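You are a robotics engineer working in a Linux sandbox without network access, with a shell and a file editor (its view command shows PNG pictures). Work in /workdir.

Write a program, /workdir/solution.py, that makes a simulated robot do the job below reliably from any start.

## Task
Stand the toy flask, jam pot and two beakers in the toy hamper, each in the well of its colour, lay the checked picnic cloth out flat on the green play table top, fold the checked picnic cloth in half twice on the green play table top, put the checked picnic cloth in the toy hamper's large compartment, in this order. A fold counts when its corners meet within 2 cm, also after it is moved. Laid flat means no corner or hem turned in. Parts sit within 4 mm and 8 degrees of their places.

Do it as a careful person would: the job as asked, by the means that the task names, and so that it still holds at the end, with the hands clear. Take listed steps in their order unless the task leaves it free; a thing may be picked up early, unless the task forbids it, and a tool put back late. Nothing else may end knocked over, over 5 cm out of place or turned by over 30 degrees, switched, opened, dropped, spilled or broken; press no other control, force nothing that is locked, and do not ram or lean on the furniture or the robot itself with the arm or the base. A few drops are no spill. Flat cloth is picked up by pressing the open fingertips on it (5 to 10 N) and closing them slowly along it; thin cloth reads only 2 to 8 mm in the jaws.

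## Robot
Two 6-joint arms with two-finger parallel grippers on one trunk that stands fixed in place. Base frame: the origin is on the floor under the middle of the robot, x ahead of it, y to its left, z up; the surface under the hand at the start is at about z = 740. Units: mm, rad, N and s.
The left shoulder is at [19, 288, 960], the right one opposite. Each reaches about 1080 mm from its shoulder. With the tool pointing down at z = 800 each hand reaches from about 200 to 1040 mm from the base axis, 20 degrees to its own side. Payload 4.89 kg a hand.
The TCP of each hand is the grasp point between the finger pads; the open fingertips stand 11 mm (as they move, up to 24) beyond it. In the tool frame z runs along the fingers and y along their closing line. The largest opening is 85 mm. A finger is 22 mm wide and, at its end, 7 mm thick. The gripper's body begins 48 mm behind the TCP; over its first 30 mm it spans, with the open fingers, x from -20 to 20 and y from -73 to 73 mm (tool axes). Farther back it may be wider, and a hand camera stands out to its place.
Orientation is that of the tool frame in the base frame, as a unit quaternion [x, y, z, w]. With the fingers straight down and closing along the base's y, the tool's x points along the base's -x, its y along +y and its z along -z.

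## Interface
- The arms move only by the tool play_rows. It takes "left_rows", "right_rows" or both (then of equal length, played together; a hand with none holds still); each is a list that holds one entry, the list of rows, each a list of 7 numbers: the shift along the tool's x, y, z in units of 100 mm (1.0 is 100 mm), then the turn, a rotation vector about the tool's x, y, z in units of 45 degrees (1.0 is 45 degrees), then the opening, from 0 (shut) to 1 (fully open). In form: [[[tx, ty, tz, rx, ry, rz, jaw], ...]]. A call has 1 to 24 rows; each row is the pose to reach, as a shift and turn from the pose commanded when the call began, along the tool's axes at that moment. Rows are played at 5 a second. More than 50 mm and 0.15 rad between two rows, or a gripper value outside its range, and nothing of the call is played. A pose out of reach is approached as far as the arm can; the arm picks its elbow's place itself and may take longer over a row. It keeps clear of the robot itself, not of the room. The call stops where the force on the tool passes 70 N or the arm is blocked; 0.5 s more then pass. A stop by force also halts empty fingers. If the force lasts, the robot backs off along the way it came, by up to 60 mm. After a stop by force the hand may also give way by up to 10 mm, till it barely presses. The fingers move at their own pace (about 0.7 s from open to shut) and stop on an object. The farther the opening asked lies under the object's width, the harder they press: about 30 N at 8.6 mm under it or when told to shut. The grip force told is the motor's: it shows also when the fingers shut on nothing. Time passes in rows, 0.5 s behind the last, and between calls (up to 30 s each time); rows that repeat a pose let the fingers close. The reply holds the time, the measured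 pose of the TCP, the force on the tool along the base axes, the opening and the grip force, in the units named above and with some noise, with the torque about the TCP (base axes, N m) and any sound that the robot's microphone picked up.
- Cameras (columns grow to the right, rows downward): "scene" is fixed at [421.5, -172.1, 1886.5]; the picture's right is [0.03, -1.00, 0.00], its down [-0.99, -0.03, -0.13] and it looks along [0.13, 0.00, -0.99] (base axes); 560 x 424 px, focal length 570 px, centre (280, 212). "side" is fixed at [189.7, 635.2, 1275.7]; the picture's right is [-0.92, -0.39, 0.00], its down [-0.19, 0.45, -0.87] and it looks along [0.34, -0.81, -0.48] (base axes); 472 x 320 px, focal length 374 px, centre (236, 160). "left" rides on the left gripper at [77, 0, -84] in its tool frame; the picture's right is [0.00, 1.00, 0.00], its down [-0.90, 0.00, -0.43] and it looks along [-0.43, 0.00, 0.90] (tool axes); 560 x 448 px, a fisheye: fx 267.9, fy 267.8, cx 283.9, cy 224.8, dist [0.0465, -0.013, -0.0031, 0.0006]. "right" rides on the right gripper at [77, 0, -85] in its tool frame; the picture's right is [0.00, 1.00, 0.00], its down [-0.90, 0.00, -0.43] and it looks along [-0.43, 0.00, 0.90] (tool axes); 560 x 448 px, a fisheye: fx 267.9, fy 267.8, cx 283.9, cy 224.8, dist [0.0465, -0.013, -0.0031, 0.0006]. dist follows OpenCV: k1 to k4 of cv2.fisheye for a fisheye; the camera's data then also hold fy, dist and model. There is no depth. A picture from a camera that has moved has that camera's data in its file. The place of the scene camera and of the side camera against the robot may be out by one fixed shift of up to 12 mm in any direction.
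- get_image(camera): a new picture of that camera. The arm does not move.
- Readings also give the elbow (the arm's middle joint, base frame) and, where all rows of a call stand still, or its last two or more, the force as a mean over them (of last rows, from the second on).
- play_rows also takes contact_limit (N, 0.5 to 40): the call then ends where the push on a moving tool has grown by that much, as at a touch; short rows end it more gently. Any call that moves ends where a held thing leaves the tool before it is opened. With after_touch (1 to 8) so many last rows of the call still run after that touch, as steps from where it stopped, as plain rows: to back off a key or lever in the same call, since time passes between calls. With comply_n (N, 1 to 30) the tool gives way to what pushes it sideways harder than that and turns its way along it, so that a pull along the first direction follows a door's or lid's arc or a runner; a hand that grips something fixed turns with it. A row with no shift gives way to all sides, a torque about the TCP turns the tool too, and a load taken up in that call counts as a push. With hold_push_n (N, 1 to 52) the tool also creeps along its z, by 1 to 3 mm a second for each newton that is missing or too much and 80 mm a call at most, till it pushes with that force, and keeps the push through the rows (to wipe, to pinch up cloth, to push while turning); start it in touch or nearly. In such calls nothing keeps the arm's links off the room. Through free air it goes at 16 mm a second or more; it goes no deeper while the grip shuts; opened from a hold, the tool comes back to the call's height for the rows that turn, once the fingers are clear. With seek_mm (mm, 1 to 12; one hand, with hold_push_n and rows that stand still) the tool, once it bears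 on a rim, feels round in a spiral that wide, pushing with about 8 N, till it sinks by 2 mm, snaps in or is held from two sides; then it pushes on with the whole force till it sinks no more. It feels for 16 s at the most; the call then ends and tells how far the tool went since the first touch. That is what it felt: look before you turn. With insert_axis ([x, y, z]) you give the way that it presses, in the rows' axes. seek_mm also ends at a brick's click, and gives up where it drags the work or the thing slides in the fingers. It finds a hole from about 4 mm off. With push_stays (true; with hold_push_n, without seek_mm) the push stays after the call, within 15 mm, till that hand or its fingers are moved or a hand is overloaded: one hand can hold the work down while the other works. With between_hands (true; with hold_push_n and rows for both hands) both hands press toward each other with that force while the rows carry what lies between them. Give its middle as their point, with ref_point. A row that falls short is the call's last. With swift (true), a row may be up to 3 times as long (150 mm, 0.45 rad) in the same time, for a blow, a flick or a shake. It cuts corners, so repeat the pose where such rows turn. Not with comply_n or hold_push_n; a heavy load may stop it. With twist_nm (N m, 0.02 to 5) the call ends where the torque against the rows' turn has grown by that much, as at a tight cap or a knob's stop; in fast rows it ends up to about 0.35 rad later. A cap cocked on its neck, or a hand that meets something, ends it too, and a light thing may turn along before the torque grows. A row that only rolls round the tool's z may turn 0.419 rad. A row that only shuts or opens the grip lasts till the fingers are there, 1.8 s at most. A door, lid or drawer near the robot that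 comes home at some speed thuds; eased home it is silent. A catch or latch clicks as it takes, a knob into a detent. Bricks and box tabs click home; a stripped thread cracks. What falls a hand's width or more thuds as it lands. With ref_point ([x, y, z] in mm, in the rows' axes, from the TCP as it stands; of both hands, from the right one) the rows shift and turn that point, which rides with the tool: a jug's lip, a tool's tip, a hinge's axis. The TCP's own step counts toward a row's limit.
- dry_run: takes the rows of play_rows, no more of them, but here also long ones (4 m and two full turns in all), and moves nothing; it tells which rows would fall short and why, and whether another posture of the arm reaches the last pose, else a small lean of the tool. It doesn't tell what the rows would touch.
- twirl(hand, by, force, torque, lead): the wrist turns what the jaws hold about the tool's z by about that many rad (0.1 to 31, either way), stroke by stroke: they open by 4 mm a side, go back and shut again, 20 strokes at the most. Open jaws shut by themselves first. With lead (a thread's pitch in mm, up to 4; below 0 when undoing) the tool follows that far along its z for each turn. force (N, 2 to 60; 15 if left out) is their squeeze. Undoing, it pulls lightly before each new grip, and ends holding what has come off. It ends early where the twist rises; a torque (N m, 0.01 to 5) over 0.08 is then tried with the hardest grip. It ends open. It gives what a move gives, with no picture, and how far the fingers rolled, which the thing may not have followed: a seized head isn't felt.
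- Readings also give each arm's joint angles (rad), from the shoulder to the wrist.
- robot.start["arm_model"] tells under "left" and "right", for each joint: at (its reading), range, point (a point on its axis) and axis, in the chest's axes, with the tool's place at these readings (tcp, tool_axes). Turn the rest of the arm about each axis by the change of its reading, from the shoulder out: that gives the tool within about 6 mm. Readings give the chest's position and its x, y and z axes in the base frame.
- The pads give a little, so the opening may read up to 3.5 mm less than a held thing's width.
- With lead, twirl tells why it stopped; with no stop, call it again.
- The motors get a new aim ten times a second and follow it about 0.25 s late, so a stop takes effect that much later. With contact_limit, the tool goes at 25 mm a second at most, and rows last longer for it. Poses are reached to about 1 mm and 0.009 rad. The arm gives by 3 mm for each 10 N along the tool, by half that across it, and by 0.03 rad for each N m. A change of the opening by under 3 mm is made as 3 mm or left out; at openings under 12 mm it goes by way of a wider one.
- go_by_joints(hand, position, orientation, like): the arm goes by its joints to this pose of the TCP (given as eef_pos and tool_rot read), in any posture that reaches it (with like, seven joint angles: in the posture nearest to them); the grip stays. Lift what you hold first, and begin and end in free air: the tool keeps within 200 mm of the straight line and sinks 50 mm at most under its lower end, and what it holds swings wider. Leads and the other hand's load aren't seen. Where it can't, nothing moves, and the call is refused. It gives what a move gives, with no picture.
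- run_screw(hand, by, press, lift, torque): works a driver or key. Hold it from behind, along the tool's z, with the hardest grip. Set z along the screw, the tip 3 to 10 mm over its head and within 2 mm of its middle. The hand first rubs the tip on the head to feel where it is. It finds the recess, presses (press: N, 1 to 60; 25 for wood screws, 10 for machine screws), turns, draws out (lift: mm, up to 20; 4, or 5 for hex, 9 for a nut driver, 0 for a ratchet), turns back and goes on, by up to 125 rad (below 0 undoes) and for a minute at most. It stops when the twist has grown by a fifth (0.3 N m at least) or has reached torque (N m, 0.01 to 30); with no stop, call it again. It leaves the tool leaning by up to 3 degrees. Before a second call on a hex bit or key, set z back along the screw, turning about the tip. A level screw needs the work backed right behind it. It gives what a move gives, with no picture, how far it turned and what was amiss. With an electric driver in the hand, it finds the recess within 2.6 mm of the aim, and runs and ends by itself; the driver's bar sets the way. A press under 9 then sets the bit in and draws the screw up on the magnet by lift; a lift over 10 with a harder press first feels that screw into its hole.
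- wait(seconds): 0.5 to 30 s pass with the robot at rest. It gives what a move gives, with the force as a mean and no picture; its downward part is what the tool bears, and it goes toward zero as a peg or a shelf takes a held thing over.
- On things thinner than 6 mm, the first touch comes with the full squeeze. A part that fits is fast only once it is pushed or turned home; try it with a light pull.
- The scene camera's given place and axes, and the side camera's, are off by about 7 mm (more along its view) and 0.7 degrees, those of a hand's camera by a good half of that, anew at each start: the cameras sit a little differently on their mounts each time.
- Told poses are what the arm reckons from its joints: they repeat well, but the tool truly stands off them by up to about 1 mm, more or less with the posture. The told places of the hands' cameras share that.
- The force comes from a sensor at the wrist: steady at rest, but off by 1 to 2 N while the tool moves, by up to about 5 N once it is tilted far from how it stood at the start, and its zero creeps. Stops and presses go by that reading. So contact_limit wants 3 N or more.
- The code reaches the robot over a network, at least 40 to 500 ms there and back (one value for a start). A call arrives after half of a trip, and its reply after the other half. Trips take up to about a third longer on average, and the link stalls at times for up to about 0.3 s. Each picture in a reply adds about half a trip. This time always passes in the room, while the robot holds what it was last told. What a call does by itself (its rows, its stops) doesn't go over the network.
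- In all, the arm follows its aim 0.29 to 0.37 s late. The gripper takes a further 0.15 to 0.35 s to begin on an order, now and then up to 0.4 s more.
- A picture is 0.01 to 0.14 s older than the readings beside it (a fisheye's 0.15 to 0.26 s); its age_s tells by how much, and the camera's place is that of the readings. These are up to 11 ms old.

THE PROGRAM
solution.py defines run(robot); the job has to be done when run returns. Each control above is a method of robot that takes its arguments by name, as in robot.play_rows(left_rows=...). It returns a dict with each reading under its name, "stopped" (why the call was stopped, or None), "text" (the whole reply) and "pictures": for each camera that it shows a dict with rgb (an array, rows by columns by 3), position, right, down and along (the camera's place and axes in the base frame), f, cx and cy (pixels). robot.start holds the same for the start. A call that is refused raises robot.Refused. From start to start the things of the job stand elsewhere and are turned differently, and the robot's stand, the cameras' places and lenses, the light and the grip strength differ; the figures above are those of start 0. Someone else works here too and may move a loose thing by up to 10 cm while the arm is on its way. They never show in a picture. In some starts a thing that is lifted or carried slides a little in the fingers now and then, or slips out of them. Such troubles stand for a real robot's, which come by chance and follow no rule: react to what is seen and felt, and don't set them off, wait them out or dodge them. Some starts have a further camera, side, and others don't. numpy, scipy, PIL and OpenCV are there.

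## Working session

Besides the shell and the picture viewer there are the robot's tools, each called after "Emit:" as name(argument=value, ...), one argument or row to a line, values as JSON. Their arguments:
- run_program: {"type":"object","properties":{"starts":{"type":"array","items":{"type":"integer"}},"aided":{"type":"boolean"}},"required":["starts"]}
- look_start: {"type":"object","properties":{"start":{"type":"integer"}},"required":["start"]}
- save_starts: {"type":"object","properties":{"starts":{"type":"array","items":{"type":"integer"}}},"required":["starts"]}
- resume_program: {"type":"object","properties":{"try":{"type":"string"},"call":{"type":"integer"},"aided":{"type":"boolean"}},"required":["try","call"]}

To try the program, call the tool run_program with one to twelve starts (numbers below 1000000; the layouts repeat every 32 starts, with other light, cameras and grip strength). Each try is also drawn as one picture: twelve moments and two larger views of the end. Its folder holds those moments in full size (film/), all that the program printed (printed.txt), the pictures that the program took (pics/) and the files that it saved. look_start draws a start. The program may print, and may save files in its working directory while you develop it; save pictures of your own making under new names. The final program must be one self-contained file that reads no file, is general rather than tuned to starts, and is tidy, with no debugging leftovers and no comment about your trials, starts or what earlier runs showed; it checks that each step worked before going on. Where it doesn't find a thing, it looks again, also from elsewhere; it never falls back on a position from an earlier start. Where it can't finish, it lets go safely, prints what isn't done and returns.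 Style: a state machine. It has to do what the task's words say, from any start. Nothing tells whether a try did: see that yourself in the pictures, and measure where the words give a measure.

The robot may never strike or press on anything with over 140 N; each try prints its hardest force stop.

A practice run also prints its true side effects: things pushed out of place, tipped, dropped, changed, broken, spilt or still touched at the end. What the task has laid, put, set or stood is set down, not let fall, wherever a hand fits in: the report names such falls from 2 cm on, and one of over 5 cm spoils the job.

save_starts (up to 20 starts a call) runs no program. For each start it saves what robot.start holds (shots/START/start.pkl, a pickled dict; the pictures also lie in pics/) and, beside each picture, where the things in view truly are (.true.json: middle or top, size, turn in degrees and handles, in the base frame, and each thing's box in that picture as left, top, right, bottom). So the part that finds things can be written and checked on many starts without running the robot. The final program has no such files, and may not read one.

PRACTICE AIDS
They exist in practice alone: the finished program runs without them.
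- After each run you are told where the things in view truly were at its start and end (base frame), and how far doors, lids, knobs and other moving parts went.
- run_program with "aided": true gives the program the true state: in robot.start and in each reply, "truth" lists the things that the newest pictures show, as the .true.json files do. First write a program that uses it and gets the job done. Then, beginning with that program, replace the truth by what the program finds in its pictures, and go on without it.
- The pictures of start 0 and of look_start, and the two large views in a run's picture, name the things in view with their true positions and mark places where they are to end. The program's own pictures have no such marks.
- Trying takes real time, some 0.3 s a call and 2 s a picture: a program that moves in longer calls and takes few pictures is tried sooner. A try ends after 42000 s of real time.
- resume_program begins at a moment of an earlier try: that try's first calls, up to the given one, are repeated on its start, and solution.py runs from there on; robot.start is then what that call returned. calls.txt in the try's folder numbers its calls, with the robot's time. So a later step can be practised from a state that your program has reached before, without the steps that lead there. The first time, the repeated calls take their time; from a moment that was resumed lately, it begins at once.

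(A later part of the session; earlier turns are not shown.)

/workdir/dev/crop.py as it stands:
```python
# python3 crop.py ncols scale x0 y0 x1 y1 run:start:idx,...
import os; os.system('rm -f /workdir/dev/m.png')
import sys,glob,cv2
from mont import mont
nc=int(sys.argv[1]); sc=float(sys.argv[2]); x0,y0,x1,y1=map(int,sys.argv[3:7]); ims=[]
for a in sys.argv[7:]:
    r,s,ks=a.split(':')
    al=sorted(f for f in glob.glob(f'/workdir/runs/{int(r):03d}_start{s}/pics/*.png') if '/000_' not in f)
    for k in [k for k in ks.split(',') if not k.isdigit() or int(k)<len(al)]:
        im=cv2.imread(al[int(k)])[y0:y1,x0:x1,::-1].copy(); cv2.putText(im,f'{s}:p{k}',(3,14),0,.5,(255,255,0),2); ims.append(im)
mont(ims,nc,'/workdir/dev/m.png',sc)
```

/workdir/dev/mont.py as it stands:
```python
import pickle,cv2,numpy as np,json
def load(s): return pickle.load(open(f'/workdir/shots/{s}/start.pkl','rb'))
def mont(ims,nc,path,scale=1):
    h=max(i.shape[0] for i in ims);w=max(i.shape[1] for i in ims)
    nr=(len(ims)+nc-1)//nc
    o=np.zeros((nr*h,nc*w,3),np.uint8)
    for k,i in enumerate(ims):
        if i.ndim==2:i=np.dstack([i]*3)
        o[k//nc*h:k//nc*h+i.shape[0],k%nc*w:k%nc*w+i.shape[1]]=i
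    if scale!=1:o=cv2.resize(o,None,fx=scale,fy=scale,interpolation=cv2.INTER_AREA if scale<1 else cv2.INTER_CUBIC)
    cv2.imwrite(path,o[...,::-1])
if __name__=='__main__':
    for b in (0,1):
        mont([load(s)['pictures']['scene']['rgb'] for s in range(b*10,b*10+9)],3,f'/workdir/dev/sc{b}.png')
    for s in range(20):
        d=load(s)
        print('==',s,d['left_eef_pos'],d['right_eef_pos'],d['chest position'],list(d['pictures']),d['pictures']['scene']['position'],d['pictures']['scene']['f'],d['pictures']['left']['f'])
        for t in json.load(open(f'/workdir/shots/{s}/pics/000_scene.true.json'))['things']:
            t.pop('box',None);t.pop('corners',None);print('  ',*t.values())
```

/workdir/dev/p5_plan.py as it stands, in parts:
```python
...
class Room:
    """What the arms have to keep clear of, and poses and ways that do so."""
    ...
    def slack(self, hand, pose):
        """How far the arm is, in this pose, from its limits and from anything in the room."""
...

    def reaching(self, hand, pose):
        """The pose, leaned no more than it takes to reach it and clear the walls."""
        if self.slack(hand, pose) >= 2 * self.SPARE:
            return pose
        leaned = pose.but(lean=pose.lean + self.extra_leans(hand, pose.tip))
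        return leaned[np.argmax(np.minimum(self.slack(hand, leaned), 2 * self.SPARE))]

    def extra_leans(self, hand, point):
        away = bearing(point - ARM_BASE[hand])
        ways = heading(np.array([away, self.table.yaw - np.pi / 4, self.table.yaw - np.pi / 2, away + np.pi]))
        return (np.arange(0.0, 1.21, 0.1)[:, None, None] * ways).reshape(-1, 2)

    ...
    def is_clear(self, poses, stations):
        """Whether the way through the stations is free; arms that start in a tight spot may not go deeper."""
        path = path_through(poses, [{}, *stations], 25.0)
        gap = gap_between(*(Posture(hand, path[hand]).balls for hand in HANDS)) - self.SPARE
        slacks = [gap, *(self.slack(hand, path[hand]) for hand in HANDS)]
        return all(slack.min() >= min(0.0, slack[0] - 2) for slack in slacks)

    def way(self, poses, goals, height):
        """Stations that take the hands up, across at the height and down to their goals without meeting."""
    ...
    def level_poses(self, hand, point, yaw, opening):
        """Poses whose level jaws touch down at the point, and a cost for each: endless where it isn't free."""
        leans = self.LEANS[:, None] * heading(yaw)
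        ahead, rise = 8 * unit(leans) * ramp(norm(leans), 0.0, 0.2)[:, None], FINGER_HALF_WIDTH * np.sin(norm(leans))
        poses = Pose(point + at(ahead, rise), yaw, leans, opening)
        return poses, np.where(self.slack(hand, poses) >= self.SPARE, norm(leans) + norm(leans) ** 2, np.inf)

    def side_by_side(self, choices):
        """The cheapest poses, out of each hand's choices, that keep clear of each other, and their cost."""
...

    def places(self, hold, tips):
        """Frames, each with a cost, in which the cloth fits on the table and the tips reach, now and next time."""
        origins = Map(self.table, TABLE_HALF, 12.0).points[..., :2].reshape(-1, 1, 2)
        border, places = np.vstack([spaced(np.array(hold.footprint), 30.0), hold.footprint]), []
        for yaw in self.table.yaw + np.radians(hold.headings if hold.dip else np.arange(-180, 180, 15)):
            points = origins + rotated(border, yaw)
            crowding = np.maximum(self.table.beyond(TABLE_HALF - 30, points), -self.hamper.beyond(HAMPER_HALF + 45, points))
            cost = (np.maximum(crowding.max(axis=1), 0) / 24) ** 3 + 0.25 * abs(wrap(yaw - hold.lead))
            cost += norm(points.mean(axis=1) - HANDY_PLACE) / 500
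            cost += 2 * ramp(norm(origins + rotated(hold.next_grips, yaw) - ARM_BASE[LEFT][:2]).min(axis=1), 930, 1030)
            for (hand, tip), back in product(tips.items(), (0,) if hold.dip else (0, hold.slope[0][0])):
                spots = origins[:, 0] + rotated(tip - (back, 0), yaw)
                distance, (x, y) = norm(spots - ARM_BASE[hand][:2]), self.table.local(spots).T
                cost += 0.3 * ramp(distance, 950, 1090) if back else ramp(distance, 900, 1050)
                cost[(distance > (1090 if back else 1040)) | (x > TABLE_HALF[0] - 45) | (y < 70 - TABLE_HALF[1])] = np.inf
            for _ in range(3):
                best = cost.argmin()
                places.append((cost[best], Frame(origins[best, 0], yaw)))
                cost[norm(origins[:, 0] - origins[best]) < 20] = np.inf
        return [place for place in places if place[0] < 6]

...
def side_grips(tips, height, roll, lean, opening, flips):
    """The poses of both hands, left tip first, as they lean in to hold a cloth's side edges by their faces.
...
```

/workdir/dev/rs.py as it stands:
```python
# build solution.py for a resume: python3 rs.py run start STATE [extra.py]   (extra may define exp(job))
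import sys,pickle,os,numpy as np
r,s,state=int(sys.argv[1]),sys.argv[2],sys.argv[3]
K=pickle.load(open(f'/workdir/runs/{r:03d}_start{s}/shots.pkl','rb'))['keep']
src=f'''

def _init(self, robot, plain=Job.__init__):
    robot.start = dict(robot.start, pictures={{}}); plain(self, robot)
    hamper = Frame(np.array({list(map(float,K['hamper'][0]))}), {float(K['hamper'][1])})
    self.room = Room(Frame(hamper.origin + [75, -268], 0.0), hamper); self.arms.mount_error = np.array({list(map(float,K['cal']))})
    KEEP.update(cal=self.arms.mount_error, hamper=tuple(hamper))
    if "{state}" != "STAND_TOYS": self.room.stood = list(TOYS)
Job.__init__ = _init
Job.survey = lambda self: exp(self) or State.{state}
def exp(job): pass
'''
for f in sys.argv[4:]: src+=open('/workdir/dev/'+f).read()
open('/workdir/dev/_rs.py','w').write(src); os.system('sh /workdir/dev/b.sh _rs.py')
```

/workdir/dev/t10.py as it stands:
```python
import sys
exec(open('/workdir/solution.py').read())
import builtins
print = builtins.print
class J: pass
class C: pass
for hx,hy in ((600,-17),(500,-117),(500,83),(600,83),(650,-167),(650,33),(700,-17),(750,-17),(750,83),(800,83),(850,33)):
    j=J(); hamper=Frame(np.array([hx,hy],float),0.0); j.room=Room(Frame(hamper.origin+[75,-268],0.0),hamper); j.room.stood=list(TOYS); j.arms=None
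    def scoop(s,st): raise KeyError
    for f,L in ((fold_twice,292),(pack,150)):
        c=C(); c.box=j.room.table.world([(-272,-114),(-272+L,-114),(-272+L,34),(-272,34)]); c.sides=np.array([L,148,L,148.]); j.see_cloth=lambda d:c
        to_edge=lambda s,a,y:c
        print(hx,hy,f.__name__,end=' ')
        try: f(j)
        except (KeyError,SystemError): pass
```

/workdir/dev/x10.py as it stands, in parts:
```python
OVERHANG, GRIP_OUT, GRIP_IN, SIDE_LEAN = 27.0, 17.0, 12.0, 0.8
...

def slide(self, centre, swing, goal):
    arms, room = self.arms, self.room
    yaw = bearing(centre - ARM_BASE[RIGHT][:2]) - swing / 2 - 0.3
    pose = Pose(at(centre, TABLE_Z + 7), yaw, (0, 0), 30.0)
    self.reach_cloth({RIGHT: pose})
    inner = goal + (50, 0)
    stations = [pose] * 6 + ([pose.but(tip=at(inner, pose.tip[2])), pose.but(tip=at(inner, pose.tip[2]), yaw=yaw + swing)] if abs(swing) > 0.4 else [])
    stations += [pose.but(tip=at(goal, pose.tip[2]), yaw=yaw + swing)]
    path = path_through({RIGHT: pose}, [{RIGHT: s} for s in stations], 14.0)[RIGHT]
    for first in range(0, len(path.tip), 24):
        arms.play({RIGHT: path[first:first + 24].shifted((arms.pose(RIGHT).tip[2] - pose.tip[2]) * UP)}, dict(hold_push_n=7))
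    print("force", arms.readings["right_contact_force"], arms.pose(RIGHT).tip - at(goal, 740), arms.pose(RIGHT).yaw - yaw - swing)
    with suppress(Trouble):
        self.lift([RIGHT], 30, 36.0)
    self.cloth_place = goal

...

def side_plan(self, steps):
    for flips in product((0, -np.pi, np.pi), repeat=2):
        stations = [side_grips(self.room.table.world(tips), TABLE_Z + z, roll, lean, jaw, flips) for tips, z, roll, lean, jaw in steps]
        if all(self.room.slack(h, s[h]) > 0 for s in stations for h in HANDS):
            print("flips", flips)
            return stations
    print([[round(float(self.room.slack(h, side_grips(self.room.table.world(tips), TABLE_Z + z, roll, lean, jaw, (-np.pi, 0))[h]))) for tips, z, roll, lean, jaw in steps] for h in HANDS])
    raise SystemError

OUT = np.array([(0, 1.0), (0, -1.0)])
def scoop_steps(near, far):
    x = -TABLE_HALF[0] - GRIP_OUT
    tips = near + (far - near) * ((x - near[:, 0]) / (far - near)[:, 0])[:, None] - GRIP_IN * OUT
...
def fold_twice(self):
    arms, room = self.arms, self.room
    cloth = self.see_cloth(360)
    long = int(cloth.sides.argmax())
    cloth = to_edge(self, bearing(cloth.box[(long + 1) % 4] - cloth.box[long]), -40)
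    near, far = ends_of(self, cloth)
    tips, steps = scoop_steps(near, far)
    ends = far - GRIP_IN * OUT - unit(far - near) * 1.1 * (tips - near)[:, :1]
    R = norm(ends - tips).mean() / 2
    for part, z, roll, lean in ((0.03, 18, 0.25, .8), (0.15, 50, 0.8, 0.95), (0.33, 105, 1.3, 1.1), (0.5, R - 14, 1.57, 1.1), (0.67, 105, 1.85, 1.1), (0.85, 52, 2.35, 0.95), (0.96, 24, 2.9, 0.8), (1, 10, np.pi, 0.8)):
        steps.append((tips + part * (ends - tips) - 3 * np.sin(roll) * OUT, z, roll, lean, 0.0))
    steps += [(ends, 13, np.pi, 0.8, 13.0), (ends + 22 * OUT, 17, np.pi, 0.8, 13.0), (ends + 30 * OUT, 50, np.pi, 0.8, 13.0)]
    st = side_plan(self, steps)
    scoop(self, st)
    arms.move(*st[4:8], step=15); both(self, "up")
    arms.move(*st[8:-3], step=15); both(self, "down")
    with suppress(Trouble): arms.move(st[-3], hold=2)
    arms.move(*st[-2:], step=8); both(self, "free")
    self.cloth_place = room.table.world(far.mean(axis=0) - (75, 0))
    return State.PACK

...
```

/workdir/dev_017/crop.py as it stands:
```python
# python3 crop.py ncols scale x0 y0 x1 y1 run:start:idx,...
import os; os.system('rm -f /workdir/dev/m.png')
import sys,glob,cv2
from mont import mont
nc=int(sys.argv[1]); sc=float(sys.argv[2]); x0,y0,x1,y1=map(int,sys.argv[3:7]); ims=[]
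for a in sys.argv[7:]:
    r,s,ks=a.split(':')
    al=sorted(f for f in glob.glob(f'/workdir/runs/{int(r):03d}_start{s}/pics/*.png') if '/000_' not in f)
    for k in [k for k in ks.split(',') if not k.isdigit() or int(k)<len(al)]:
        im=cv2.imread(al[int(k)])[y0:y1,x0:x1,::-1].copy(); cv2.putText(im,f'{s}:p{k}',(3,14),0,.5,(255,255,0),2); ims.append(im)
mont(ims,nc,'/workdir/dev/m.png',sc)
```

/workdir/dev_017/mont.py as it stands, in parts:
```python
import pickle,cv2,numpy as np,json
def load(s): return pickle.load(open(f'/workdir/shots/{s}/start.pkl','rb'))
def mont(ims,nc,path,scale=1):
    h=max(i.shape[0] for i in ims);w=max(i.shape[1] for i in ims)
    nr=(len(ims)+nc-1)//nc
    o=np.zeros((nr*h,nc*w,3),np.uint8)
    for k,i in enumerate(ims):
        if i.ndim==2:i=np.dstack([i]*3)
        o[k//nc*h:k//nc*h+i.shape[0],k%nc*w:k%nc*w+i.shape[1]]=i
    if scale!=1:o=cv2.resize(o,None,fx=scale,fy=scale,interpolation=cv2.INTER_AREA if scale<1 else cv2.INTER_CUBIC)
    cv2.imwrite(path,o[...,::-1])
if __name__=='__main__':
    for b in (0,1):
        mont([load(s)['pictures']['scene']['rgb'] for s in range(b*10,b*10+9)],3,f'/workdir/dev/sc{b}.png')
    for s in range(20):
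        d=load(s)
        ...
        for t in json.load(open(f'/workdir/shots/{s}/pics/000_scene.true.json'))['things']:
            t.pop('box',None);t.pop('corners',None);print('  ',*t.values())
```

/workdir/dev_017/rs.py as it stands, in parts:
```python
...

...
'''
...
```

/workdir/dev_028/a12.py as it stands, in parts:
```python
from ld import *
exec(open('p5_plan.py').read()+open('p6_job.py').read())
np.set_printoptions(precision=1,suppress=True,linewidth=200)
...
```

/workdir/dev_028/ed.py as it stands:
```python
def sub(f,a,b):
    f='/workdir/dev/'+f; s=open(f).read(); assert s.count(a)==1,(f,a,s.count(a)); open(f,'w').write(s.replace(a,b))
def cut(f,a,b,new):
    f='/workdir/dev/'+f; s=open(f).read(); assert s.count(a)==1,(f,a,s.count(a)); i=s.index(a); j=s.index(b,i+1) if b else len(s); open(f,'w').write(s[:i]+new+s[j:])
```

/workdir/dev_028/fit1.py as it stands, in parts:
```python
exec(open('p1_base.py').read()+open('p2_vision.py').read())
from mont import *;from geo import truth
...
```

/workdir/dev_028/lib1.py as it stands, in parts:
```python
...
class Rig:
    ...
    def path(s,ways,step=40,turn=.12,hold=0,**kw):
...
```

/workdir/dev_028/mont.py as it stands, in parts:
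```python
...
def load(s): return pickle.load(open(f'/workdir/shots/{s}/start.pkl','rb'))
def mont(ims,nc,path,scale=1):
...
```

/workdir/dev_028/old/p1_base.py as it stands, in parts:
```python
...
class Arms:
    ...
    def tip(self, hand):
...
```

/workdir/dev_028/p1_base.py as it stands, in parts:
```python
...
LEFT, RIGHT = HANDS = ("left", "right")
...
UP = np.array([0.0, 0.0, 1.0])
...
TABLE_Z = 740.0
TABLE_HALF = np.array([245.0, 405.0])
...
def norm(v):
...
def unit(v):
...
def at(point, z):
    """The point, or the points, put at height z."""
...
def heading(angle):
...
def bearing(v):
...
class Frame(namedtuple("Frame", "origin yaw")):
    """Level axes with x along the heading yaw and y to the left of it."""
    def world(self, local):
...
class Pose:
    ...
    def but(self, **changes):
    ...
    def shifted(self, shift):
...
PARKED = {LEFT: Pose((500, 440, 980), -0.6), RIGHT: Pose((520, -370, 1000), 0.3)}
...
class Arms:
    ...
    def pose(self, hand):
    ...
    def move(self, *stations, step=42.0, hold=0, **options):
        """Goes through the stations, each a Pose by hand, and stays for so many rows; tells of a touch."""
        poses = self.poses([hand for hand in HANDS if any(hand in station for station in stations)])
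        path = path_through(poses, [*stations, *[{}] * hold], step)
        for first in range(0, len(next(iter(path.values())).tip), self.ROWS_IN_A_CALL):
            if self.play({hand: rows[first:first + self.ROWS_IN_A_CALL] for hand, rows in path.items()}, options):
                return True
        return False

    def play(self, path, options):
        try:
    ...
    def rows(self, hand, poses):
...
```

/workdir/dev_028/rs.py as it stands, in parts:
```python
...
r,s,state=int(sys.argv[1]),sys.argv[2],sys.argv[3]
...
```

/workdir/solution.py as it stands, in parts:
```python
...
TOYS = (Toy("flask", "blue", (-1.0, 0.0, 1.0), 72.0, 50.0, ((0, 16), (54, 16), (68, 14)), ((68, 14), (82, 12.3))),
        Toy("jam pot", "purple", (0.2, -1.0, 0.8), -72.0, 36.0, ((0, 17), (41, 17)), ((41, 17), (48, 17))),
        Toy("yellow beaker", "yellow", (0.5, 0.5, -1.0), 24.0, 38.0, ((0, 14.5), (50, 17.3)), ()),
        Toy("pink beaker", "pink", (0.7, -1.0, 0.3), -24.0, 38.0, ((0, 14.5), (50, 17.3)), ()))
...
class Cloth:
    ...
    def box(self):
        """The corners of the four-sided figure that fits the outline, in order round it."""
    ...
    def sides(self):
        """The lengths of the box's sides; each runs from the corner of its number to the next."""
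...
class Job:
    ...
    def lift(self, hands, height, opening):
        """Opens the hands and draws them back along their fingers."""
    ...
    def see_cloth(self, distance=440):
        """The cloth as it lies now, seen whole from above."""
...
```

```bash
cd /workdir/dev; cat > e1.py <<'E'
from ed import *
sub('p5_plan.py', '''    def reaching(self, hand, pose):
        """The pose, leaned no more than it takes to reach it and clear the walls."""
        if self.slack(hand, pose) >= 2 * self.SPARE:
            return pose
        leaned = pose.but(lean=pose.lean + self.extra_leans(hand, pose.tip))
        return leaned[np.argmax(np.minimum(self.slack(hand, leaned), 2 * self.SPARE))]
''','''    def reaching(self, hand, pose, spare=2 * SPARE):
        """The pose, leaned no more than it takes to reach it and clear the walls."""
        if self.slack(hand, pose) >= spare:
            return pose
        leaned = pose.but(lean=pose.lean + self.extra_leans(hand, pose.tip))
        return leaned[np.argmax(np.minimum(self.slack(hand, leaned), spare))]
''')
cut('x10.py','def side_plan','OUT = np','''def side_plan(self, steps):
    room, best = self.room, {}
    for hand, flip in product(HANDS, (0, -np.pi, np.pi)):
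        ideal = [side_grips(room.table.world(tips), TABLE_Z + z, roll, lean, jaw, (flip, flip))[hand] for tips, z, roll, lean, jaw in steps]
        poses = [room.reaching(hand, p, 1.0) for p in ideal]
        off = [norm(p.lean - q.lean) + 9 * (room.slack(hand, p) < 0) for p, q in zip(poses, ideal)]
        if hand not in best or sum(off) < sum(best[hand][0]): best[hand] = off, poses, flip
    print("side", [(round(b[2]), " ".join("%d" % round(10 * o) for o in b[0])) for b in best.values()])
    if max(max(b[0]) for b in best.values()) > 5: raise SystemError
    return [dict(zip(HANDS, pair)) for pair in zip(*(best[h][1] for h in HANDS))]

''')
E
python3 e1.py; sed -i 's/, -40)$/, 10)/' x10.py; sed -i 's/-114/-64/g; s/,34)/,84)/g' t10.py; python3 rs.py 17 30 FOLD_ONCE x10.py; python3 t10.py; python3 - <<'E'
import cv2,glob,sys
sys.path.insert(0,'/workdir/dev')
from mont import mont
ims=[cv2.imread(f)[...,::-1] for s in (24,2,22) for f in sorted(glob.glob(f'/workdir/shots/{s}/pics/*scene.png'))]
mont([cv2.resize(i,(560,424)) for i in ims],3,'/workdir/dev/m.png',0.8)
E
```

```text
600 -17 fold_twice side [(-3, '0 1 0 0 0 2 0 0 0 0 0 2 2 1 0'), (0, '0 0 0 0 0 0 0 0 0 0 0 0 0 0 0')]
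600 -17 pack side [(0, '0 0 0 0 0 0 0 0 0 0 0 0 0 0'), (0, '0 0 0 0 0 0 0 0 0 0 0 0 0 0')]
500 -117 fold_twice side [(-3, '0 1 0 0 0 1 0 0 0 0 0 2 2 1 0'), (0, '3 92 92 93 2 1 0 0 0 0 0 0 0 0 0')]
500 -117 pack side [(0, '0 0 0 0 0 0 0 0 0 0 0 0 0 0'), (0, '3 92 92 93 2 0 0 0 0 0 0 0 0 0')]
500 83 fold_twice side [(-3, '0 1 0 0 0 2 0 0 0 0 0 2 2 1 0'), (0, '3 3 4 4 3 1 0 0 0 0 0 0 0 0 0')]
500 83 pack side [(0, '0 0 0 0 0 0 0 0 0 0 0 0 0 0'), (0, '3 3 4 4 3 0 0 0 0 0 0 0 0 0')]
600 83 fold_twice side [(-3, '0 1 0 0 0 2 0 0 0 0 0 3 2 1 0'), (0, '0 0 0 0 0 0 0 1 1 0 0 0 0 0 0')]
600 83 pack side [(0, '0 0 0 0 0 0 0 0 0 0 0 0 0 0'), (0, '0 0 0 0 0 0 0 0 0 0 0 0 0 0')]
650 -167 fold_twice side [(-3, '0 1 0 0 0 2 0 0 0 0 0 91 91 1 0'), (0, '0 0 0 0 0 0 0 0 0 0 0 0 0 0 0')]
650 -167 pack side [(0, '0 0 0 0 0 0 0 0 0 0 0 0 0 0'), (0, '0 0 0 0 0 0 0 0 0 0 0 0 0 0')]
650 33 fold_twice side [(-3, '0 1 0 0 0 2 0 0 0 0 0 3 2 1 0'), (0, '0 0 0 0 0 0 0 0 1 0 0 0 0 0 0')]
650 33 pack side [(0, '0 0 0 0 0 0 0 0 0 0 0 0 0 0'), (0, '0 0 0 0 0 0 0 0 0 0 0 0 0 0')]
700 -17 fold_twice side [(-3, '0 1 0 0 0 2 0 0 0 0 0 3 2 1 0'), (0, '0 0 0 0 0 0 0 0 0 0 0 0 0 0 0')]
700 -17 pack side [(0, '0 0 0 0 0 0 0 0 0 0 0 0 0 0'), (0, '0 0 0 0 0 0 0 0 0 0 0 0 0 0')]
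750 -17 fold_twice side [(-3, '0 1 0 0 0 2 0 0 0 0 0 91 91 1 0'), (0, '0 0 0 0 0 0 0 0 0 0 0 0 0 0 0')]
750 -17 pack side [(0, '0 0 0 0 0 0 0 0 0 0 0 0 0 0'), (0, '0 0 0 0 0 0 0 0 0 0 0 0 0 0')]
750 83 fold_twice side [(-3, '0 1 0 0 0 3 0 0 0 0 0 3 3 1 0'), (0, '0 0 0 0 0 0 1 1 2 0 0 0 0 0 1')]
750 83 pack side [(0, '0 0 0 0 0 0 0 0 0 0 0 0 0 0'), (0, '0 0 0 0 0 0 1 0 0 0 0 0 0 0')]
800 83 fold_twice side [(-3, '0 1 0 0 0 3 0 0 0 0 0 91 91 1 0'), (0, '0 0 0 0 0 0 1 2 2 0 0 1 1 0 3')]
800 83 pack side [(0, '0 0 0 0 0 0 0 0 0 0 0 0 0 0'), (0, '0 0 0 0 0 1 1 0 0 0 0 0 0 0')]
850 33 fold_twice side [(-3, '0 1 0 0 0 3 0 0 0 1 92 92 92 92 2'), (0, '0 0 0 0 0 0 1 1 1 0 0 0 0 0 1')]
850 33 pack side [(0, '0 0 0 0 0 0 0 0 0 0 0 0 0 0'), (0, '0 0 0 0 0 0 0 0 0 0 0 0 0 0')]
```

View /workdir/dev/m.png

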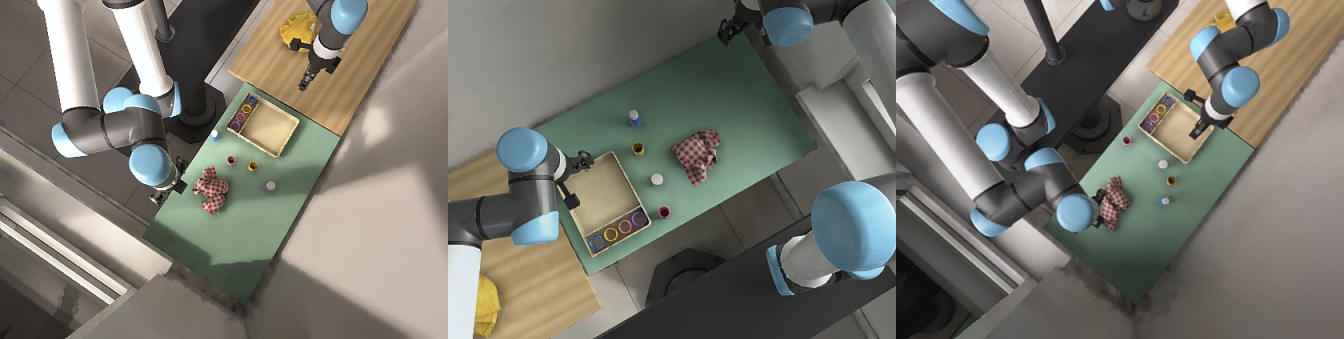

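```bash
cd /workdir/dev; sed -i 's/, 10)$/, -8)/; s/(0.15, 50, 0.8, 0.95)/(0.16, 56, 0.8, 0.9)/' x10.py; sed -i 's/-64/-82/g; s/,84)/,66)/g' t10.py; sed -i 's/room.reaching(hand, p, 1.0)/room.reaching(hand, p, 0.0)/' x10.py; python3 rs.py 17 30 FOLD_ONCE x10.py; python3 t10.py | head -2
```

```text
600 -17 fold_twice side [(-3, '0 0 0 0 0 0 0 0 0 0 0 0 0 2 0'), (0, '0 0 0 0 0 0 0 0 1 0 0 0 0 0 0')]
600 -17 pack side [(0, '0 0 0 0 0 0 0 0 0 0 0 0 0 0'), (0, '0 0 0 0 0 0 0 0 0 0 0 0 0 0')]
```

Emit:
resume_program(
  try="017_start30",
  call=118,
  aided=true,
)

```text
start 30: the program ran to its end; ended at 315 s after 37 calls; force stops 0; side effects: none; picture: runs/031_start30/film.png
truly, at the start (base frame, mm): toy flask middle [469.0, -226.0, 781.0], turned -65.0 degrees; toy beaker middle [624.0, -231.0, 765.0], turned 148.0 degrees; toy beaker middle [553.0, -190.0, 765.0], turned 81.0 degrees; toy jam pot middle [724.0, -240.0, 764.0], turned -108.0 degrees; checked picnic cloth middle [539.0, -430.0, 761.0], its own corners [[464.0, -455.0, 741.0], [431.0, -377.0, 741.0], [480.0, -404.0, 782.0], [643.0, -490.0, 742.0]], 22% lying open; green play table top top [675.0, -285.0, 740.0], turned 90.0 degrees; toy hamper's large compartment top [632.0, -17.0, 744.0], turned 90.0 degrees; toy hamper middle [600.0, -17.0, 755.0], turned -90.0 degrees
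truly, at the end (base frame, mm): toy flask middle [503.0, 55.0, 785.0], turned -70.0 degrees; toy beaker middle [503.0, 7.0, 769.0], turned 150.0 degrees; toy beaker middle [503.0, -41.0, 769.0], turned 70.0 degrees; toy jam pot middle [502.0, -89.0, 768.0], turned -115.0 degrees; checked picnic cloth middle [543.0, -293.0, 742.0], its own corners [[690.0, -360.0, 741.0], [403.0, -340.0, 722.0], [399.0, -341.0, 719.0], [683.0, -363.0, 741.0]], 47% lying open; green play table top top [675.0, -285.0, 740.0], turned 90.0 degrees; toy hamper's large compartment top [631.0, -17.0, 744.0], turned 90.0 degrees; small yellow t-shirt middle [527.0, 470.0, 762.0], its own corners (two of the hem, then the upper outer ends) [[476.0, 447.0, 743.0], [531.0, 476.0, 742.0], [559.0, 408.0, 741.0], [483.0, 585.0, 741.0]], the middle of its top edge [572.0, 505.0, 742.0], 22% lying open; toy hamper middle [600.0, -17.0, 755.0], turned -90.0 degrees
CRASH
```

```bash
cd /workdir; cut -c1-220 runs/031_start30/log.txt | tail -n +8
```

```text
[13 p4 268s] == FOLD_TWICE
[15 p5 273s] SEE 566,-458,1 563,-162,1 561,-157,2 562,-451,1 open 0.5 top 13 share 0.54 True [150. 296. 150. 301.] unev 5.8
[15 p5 273s] box [[560.0, -456.0], [710.0, -453.0], [710.0, -157.0], [559.0, -155.0]] off [-82.7  12.3] swing 1.57
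[19 p6 283s] force [2.0, 0.6, 5.8] [0.3 0.1 1.1] -0.006762255894366298
[22 p7 288s] SEE 698,-376,1 406,-336,-6 400,-337,-7 690,-378,1 open 0.49 top 17 share 0.52 True [300. 151. 279. 146.] unev 11.3
[22 p7 288s] box [[397.0, -346.0], [695.0, -384.0], [709.0, -234.0], [431.0, -203.0]] off [-10.2  -1.6] swing 0.12
[25 p8 294s] force [2.5, 0.1, 5.6] [1.8 0.6 1.3] -0.005814332194291005
[28 p9 298s] SEE 693,-367,1 403,-337,-10 398,-338,-12 686,-370,1 open 0.49 top 25 share 0.50 True [298. 154. 269. 145.] unev 13.5
[28 p9 298s] box [[394.0, -349.0], [690.0, -379.0], [695.0, -225.0], [426.0, -208.0]] off [-6.8 -2.7] swing 0.08
[31 p10 303s] force [2.0, 1.3, 7.4] [0.8 0.5 1.2] 0.0006674232515661016
[34 p11 308s] SEE 691,-363,1 403,-339,-17 398,-340,-19 684,-365,1 open 0.48 top 28 share 0.50 True [294. 154. 266. 144.] unev 15.0
[34 p11 308s] box [[395.0, -353.0], [688.0, -377.0], [686.0, -222.0], [420.0, -211.0]] off [-4.7 -2.3] swing 0.06
[36 p11 313s] force [1.9, 0.9, 4.2] [1.  0.6 1.3] -0.0020922576439448143
[37 p11 315s] CRASH Traceback (most recent call last):
  File "solution.py", line 1878, in run
    try: run_plain(Spy(robot))
         ~~~~~~~~~^^^^^^^^^^^^
  File "solution.py", line 1711, in run
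    state = Job(robot).work()
  File "solution.py", line 1105, in work
    state = getattr(self, state.name.lower())()
  File "solution.py", line 1799, in fold_twice
    cloth = to_edge(self, bearing(cloth.box[(long + 1) % 4] - cloth.box[long]), -8)
  File "solution.py", line 1767, in to_edge
    raise SystemError
SystemError

[37 p11 315s] real 767
```

```bash
cd /workdir/dev; ls ../runs/031_start30/pics | grep png | tr '\n' ' '; python3 crop.py 3 0.8 0 0 560 448 31:30:7,8,9,10,11,12
```

```text
148_right.png 150_right.png 152_right.png 156_left.png 157_right.png 160_scene.png 164_right.png 167_right.png 172_right.png 175_right.png 179_right.png 181_right.png 186_right.png 
```

View /workdir/dev/m.png

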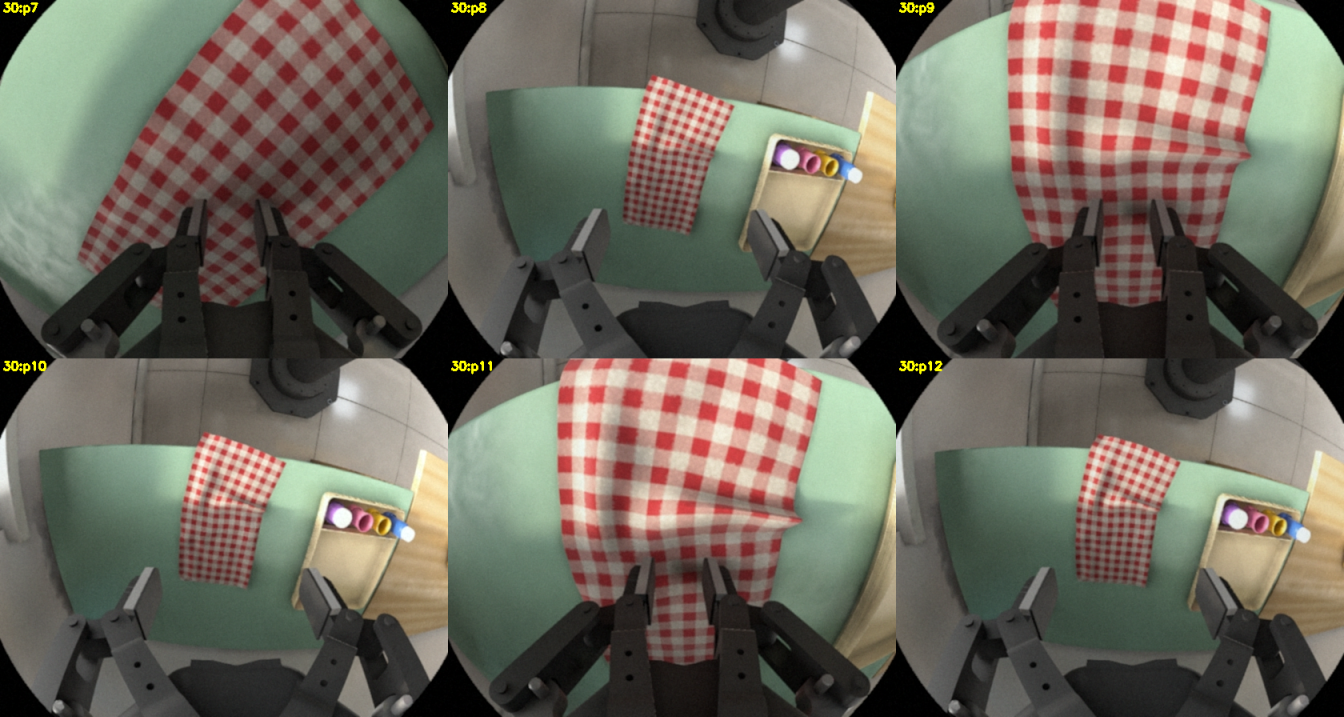

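```bash
cd /workdir/dev; cat > e1.py <<'E'
from ed import *
sub('p1_base.py', '''        for first in range(0, len(next(iter(path.values())).tip), self.ROWS_IN_A_CALL):
            if self.play({hand: rows[first:first + self.ROWS_IN_A_CALL] for hand, rows in path.items()}, options):
                return True
''','''        for first in range(0, len(next(iter(path.values())).tip), self.ROWS_IN_A_CALL):
            if first and "hold_push_n" in options:
                path = {hand: rows.shifted((self.pose(hand).tip - rows.tip[first - 1]) * UP) for hand, rows in path.items()}
            if self.play({hand: rows[first:first + self.ROWS_IN_A_CALL] for hand, rows in path.items()}, options):
                return True
''')
sub('p5_plan.py', '''    def places(self, hold, tips):
''','''    def slides(self, spots, start, goal):
        """Ways, each with its cost, in which open fingertips on these spots of the cloth slide it from frame to frame.

        The fingers spread a little on the way, which keeps the cloth taut, and they turn it away from the table's edge.
        """
        swing, pair = goal.yaw - start.yaw, len(spots) == 2
        for hands, yaws in product(permutations(HANDS) if pair else [[RIGHT]],
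                                   product(np.arange(-2, 2.1, 1 if pair else 0.25) * np.pi, repeat=len(spots))):
            stations, cost = [], 0.0
            for part in np.linspace(0, 1, 2 + int(3 * abs(swing))):
                detour = 35 * min(abs(swing), 1.0) * np.sin(np.pi * part) * heading(self.table.yaw)
                frame = Frame(start.origin + (goal.origin - start.origin) * part + detour, start.yaw + swing * part)
                points = at(frame.world(np.array(spots) * (1 + 0.03 * part)), TABLE_Z + 2)
                poses, leaning = self.side_by_side({hand: self.level_poses(hand, point, frame.yaw + yaw, 60.0)
                                                    for hand, point, yaw in zip(hands, points, yaws)})
                stations.append(poses)
                cost += leaning + sum(0.01 * abs(pose.yaw) for pose in poses.values())
                if np.isinf(cost):
                    break
            else:
                if self.is_clear({**PARKED, **stations[0]}, stations):
                    yield cost, stations

    def places(self, hold, tips):
''')
cut('x10.py','def slide','def side_plan','''def slide(self, start, goal, length):
    arms, room = self.arms, self.room
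    spots = [(0, 0)] if length < 220 else [(length / 2 - 50, 0), (50 - length / 2, 0)]
    options = [(start, goal)] if abs(start.yaw) < 0.6 else [(start._replace(yaw=start.yaw - k * np.sign(start.yaw) * 2 * np.pi / len(spots)), goal) for k in (0, 1)]
    cost, stations = min((way for s, g in options for way in room.slides(spots, s, g)), key=lambda way: way[0])
    print("slide %.1f" % cost, [(h[0], stations[-1][h].tip.round().tolist(), " ".join("%d" % round(10 * norm(s[h].lean)) for s in stations)) for h in stations[0]])
    self.reach_cloth({h: p.shifted(2 * UP) for h, p in stations[0].items()})
    arms.move(*[stations[0]] * 5, *stations, step=14, hold_push_n=7)
    print("force", [(arms.readings[h + "_contact_force"], arms.pose(h).tip - stations[-1][h].tip) for h in stations[0]])
    with suppress(Trouble):
        self.lift(stations[0], 30, 65.0)

def to_edge(self, along, y):
    room = self.room
    for n in range(3):
        cloth = self.see_cloth(360)
        edges = np.roll(cloth.box, -1, axis=0) - cloth.box
        k = int(np.argmax(unit(edges) @ heading(along)))
        along = bearing(edges[k] - edges[k - 2])
        length = (cloth.sides[k] + cloth.sides[k - 2]) / 2
        centre = cloth.box.mean(axis=0)
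        goal = room.table.world((-TABLE_HALF[0] - OVERHANG + length / 2, y))
        print("box", cloth.box.round().tolist(), "off", goal - centre, "along %.2f" % along)
        if n == 2 or abs(along) < 0.07 and np.all(np.abs(goal - centre) < (6, 20)):
            return cloth
        slide(self, Frame(centre, along), Frame(goal, 0.0), length)
        self.cloth_place = goal - (0.35 * length, 0)
        along = 0.0

''')
E
python3 e1.py; python3 rs.py 17 30 FOLD_ONCE x10.py; cat > t11.py <<'E'
import sys
exec(open('/workdir/solution.py').read())
import builtins
print = builtins.print
class J:
    def reach_cloth(s,p): raise KeyError
for hx,hy in ((600,-17),(500,-117),(500,83),(600,83),(650,-167),(650,33),(700,-17),(750,-17),(750,83),(800,83),(850,33)):
    j=J(); hamper=Frame(np.array([hx,hy],float),0.0); j.room=Room(Frame(hamper.origin+[75,-268],0.0),hamper); j.room.stood=list(TOYS); j.arms=None; T=j.room.table
    for c,a,L in (((-140,-20),-1.57,294),((-55,-8),3.1,150)):
        print(hx,hy,end=' '); t=time.time()
        try: slide(j,Frame(T.world(c),a),Frame(T.world((-272+L/2,-8)),0.0),L)
        except KeyError: pass
        except ValueError: print('none')
print(time.time()-t)
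E
python3 t11.py
```

```text
600 -17 slide 0.2 [('l', [654.0, -293.0, 743.0], '0 0 0 0 0 1'), ('r', [450.0, -293.0, 742.0], '0 0 0 0 0 0')]
600 -17 slide 0.1 [('r', [478.0, -293.0, 742.0], '0 0 0 0 0 0 0 0 0 0 0')]
500 -117 slide 0.4 [('r', [550.0, -393.0, 742.0], '0 0 0 0 0 0'), ('l', [354.0, -393.0, 743.0], '0 0 0 1 1 1')]
500 -117 slide 0.2 [('r', [375.0, -390.0, 743.0], '0 0 0 0 0 0 0 0 0 0 1')]
500 83 slide 0.1 [('l', [550.0, -193.0, 742.0], '0 0 0 0 0 0'), ('r', [350.0, -193.0, 742.0], '0 0 0 0 0 0')]
500 83 slide 0.1 [('r', [378.0, -193.0, 742.0], '0 0 0 0 0 0 0 0 0 0 0')]
600 83 slide 0.1 [('l', [650.0, -193.0, 742.0], '0 0 0 0 0 0'), ('r', [450.0, -193.0, 742.0], '0 0 0 0 0 0')]
600 83 slide 0.1 [('r', [478.0, -193.0, 742.0], '0 0 0 0 0 0 0 0 0 0 0')]
650 -167 slide 2.6 [('r', [700.0, -443.0, 742.0], '0 0 0 0 0 0'), ('l', [508.0, -443.0, 749.0], '2 2 2 2 3 7')]
650 -167 slide 0.1 [('r', [528.0, -443.0, 742.0], '0 0 0 0 0 0 0 0 0 0 0')]
650 33 slide 0.3 [('r', [700.0, -243.0, 742.0], '0 0 0 0 0 0'), ('l', [504.0, -243.0, 743.0], '0 0 0 0 1 1')]
650 33 slide 0.1 [('r', [528.0, -243.0, 742.0], '0 0 0 0 0 0 0 0 0 0 0')]
700 -17 slide 0.3 [('r', [750.0, -293.0, 742.0], '0 0 0 0 0 0'), ('l', [554.0, -293.0, 743.0], '0 0 0 0 1 1')]
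700 -17 slide 0.1 [('r', [578.0, -293.0, 742.0], '0 0 0 0 0 0 0 0 0 0 0')]
750 -17 slide 0.3 [('r', [800.0, -293.0, 742.0], '0 0 0 0 0 0'), ('l', [604.0, -293.0, 743.0], '0 0 0 0 1 1')]
750 -17 slide 0.1 [('r', [628.0, -293.0, 742.0], '0 0 0 0 0 0 0 0 0 0 0')]
750 83 slide 0.3 [('r', [800.0, -193.0, 742.0], '0 0 0 0 0 0'), ('l', [604.0, -193.0, 743.0], '0 0 0 0 1 1')]
750 83 slide 0.1 [('r', [628.0, -193.0, 742.0], '0 0 0 0 0 0 0 0 0 0 0')]
800 83 slide 0.3 [('r', [850.0, -193.0, 742.0], '0 0 0 0 0 0'), ('l', [654.0, -193.0, 743.0], '0 0 0 0 1 1')]
800 83 slide 0.1 [('r', [678.0, -193.0, 742.0], '0 0 0 0 0 0 0 0 0 0 0')]
850 33 slide 0.8 [('r', [900.0, -243.0, 742.0], '0 0 0 0 0 0'), ('l', [704.0, -243.0, 743.0], '1 1 1 1 1 1')]
850 33 slide 0.1 [('r', [728.0, -243.0, 742.0], '0 0 0 0 0 0 0 0 0 0 0')]
0.16051459312438965
```

Emit:
resume_program(
  try="017_start30",
  call=118,
  aided=true,
)

```text
start 30: the program ran to its end; ended at 382 s after 72 calls; force stops 0; side effects: none; picture: runs/032_start30/film.png
truly, at the start (base frame, mm): toy flask middle [469.0, -226.0, 781.0], turned -65.0 degrees; toy beaker middle [624.0, -231.0, 765.0], turned 148.0 degrees; toy beaker middle [553.0, -190.0, 765.0], turned 81.0 degrees; toy jam pot middle [724.0, -240.0, 764.0], turned -108.0 degrees; checked picnic cloth middle [539.0, -430.0, 761.0], its own corners [[464.0, -455.0, 741.0], [431.0, -377.0, 741.0], [480.0, -404.0, 782.0], [643.0, -490.0, 742.0]], 22% lying open; green play table top top [675.0, -285.0, 740.0], turned 90.0 degrees; toy hamper's large compartment top [632.0, -17.0, 744.0], turned 90.0 degrees; toy hamper middle [600.0, -17.0, 755.0], turned -90.0 degrees
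truly, at the end (base frame, mm): toy flask middle [502.0, 54.0, 785.0], turned -70.0 degrees; toy beaker middle [503.0, 6.0, 769.0], turned 150.0 degrees; toy beaker middle [502.0, -42.0, 769.0], turned 70.0 degrees; toy jam pot middle [502.0, -90.0, 768.0], turned -115.0 degrees; checked picnic cloth middle [625.0, -7.0, 748.0], its own corners [[566.0, 71.0, 745.0], [558.0, 58.0, 752.0], [558.0, 61.0, 746.0], [574.0, 71.0, 751.0]], 26% lying open; green play table top top [675.0, -285.0, 740.0], turned 90.0 degrees; toy hamper's large compartment top [631.0, -18.0, 744.0], turned 90.0 degrees; small yellow t-shirt middle [527.0, 470.0, 762.0], its own corners (two of the hem, then the upper outer ends) [[476.0, 447.0, 743.0], [531.0, 476.0, 742.0], [559.0, 408.0, 741.0], [483.0, 585.0, 741.0]], the middle of its top edge [572.0, 505.0, 742.0], 22% lying open
```

```bash
cd /workdir; cut -c1-220 runs/032_start30/log.txt | tail -n +8
```

```text
[13 p4 268s] == FOLD_TWICE
[15 p5 273s] SEE 560,-456,1 561,-160,1 561,-156,2 562,-451,2 open 0.49 top 8 share 0.53 True [148. 296. 149. 300.] unev 3.0
[15 p5 273s] box [[558.0, -454.0], [707.0, -454.0], [707.0, -158.0], [558.0, -154.0]] off [-80.9  11.6] along -1.57
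[15 p5 273s] slide 0.3 [('r', [654.0, -293.0, 742.0], '0 0 0 0 0 0'), ('l', [454.0, -293.0, 743.0], '0 0 0 0 1 1')]
[18 p6 285s] force [([1.8, -1.2, 7.2], array([-0. , -0.2, -5.3])), ([2.4, 0.5, 9.9], array([ 2. ,  0.8, -6.9]))]
[21 p7 293s] SEE 705,-366,1 411,-363,-4 407,-365,-5 701,-364,2 open 0.52 top 8 share 0.53 True [298. 148. 296. 149.] unev 3.6
[21 p7 293s] box [[405.0, -366.0], [703.0, -366.0], [705.0, -219.0], [409.0, -217.0]] off [-4.5 -0.9] along -0.00
[21 p7 293s] side [(-3, '0 0 0 0 0 0 0 0 0 0 0 0 0 2 0'), (0, '0 0 0 0 0 0 0 0 1 0 0 0 0 0 0')]
[25 p8 303s] touch True
[27 p10 303s] around [44.4, 44.4] 705,-366,1 411,-363,-4 407,-365,-5 701,-364,2 open 0.52 top 8
[30 p12 306s] shut [2.0, 2.0] 689,-372,1 412,-353,-3 409,-360,5 678,-373,1 open 0.47 top 23
[33 p14 310s] up [2.0, 2.0] 689,-373,1 555,-349,128 555,-358,135 677,-373,1 open 0.28 top 135
[36 p16 315s] down [2.0, 2.0] 690,-373,1 697,-354,10 697,-363,18 681,-374,3 open 0.25 top 26
[40 p18 319s] free [12.8, 12.8] 689,-373,1 699,-356,12 700,-366,1 681,-374,3 open 0.26 top 26
[40 p18 319s] == PACK
[43 p19 328s] SEE 689,-373,1 699,-356,12 700,-366,1 681,-374,3 open 0.26 top 26 share 0.28 True [147. 153. 152. 156.] unev 7.4
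[43 p19 328s] box [[555.0, -371.0], [701.0, -372.0], [707.0, -219.0], [555.0, -215.0]] off [-152.1    0.9] along 3.12
[43 p19 328s] slide 0.1 [('r', [477.0, -293.0, 742.0], '0 0 0 0 0 0 0 0 0 0 0')]
[47 p20 342s] force [([2.3, -1.0, 6.1], array([-0.6,  1. , -4.6]))]
[50 p21 348s] SEE 414,-216,0 405,-233,11 404,-223,-2 422,-214,2 open 0.26 top 22 share 0.28 True [151. 154. 154. 154.] unev 8.6
[50 p21 348s] box [[400.0, -216.0], [402.0, -367.0], [557.0, -368.0], [554.0, -214.0]] off [ 1.4 -1.7] along 0.01
[50 p21 348s] side [(0, '0 0 0 0 0 0 0 0 0 0 0 0 0 0'), (0, '0 0 0 0 0 0 0 0 0 0 0 0 0 0')]
[53 p22 356s] touch True
[55 p24 356s] around [44.4, 44.0] 414,-216,0 405,-233,11 404,-223,-2 422,-214,2 open 0.26 top 22
[58 p26 358s] shut [4.4, 4.4] 413,-223,7 404,-228,5 403,-228,4 422,-220,10 open 0.26 top 24
[62 p28 366s] up [2.4, 2.4] 697,54,154 692,45,157 691,45,158 704,62,149 open 0.08 top 158
[65 p30 371s] down [3.6, 2.8] 569,55,27 559,50,21 560,51,22 580,56,29 open 0.25 top 31
[69 p32 375s] free [14.8, 14.8] 566,71,5 558,58,12 558,61,6 574,71,11 open 0.26 top 25
[69 p32 375s] == CHECK
[71 p33 379s] in well flask 1.3 0.86
[71 p33 379s] in well jam pot 1.3 0.87
[71 p33 379s] in well yellow beaker 1.8 0.72
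[71 p33 379s] in well pink beaker 2.2 0.86
[71 p33 379s] hamper [[-0.6, -1.2], [-0.5, -1.2], [-0.9, -1.5], [-1.3, -1.8]]
[71 p33 379s] in well flask 0.2 0.86
[71 p33 379s] in well jam pot 0.2 0.87
[71 p33 379s] in well yellow beaker 0.6 0.72
[71 p33 379s] in well pink beaker 5.9 0.65
[71 p33 379s] END 566,71,5 558,58,12 558,61,6 574,71,11 open 0.26 top 25 share 0.26 [147. 152. 146. 149.] unev 9.9
[72 p33 382s] real 1590
```

```bash
cd /workdir/dev; grep -E '^ *(14[0-9]|16[0-9]|17[0-9])\b' ../runs/032_start30/calls.txt | cut -c1-200 | head -8; ls ../runs/032_start30/pics | grep png | tr '\n' ' '; python3 - <<'E'
import json,glob,numpy as np
fs=sorted(glob.glob('/workdir/runs/032_start30/pics/*.png'))
for i in (9,10,11,12,13,23,24,25,26,27):
    j=json.load(open(fs[i][:-4]+'.json')); R=np.column_stack([j['right'],j['down'],j['along']])
    M=np.column_stack([[0,1,0],[-.903,0,-.43],[-.43,0,.903]]); T=R@M.T
    print(i,fs[i][-13:],(np.array(j['position'])-T@[77,0,-108.5]).round(1))
E
python3 crop.py 4 0.6 0 0 560 448 32:30:10,11,12,13,14,15,16,17,18,19,20,22
```

```text
140 299.1 s play_rows
141 300.8 s play_rows
142 300.9 s get_image
143 303.2 s play_rows
144 303.3 s get_image
145 303.5 s get_image
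146 305.5 s play_rows
147 305.6 s get_image
148_right.png 150_right.png 152_right.png 156_left.png 157_right.png 160_scene.png 164_right.png 167_right.png 171_right.png 175_right.png 177_left.png 178_right.png 180_left.png 181_right.png 183_left.png 184_right.png 187_left.png 188_right.png 191_left.png 192_right.png 195_right.png 198_right.png 203_right.png 206_right.png 208_left.png 209_right.png 211_left.png 212_right.png 215_left.png 216_right.png 218_left.png 219_right.png 223_left.png 224_right.png 226_right.png 9 175_right.png [ 411.4 -371.5  761.5]
10 /177_left.png [ 412.2 -209.5  741.3]
11 178_right.png [ 411.6 -373.5  740. ]
12 /180_left.png [ 413.3 -229.5  740.6]
13 181_right.png [ 411.4 -353.3  738.2]
23 206_right.png [ 412.4 -373.6  762.6]
24 /208_left.png [ 413.7 -207.9  743.7]
25 209_right.png [ 412.1 -373.6  744.1]
26 /211_left.png [ 412.9 -229.9  741.8]
27 212_right.png [ 411.9 -353.   740.3]
```

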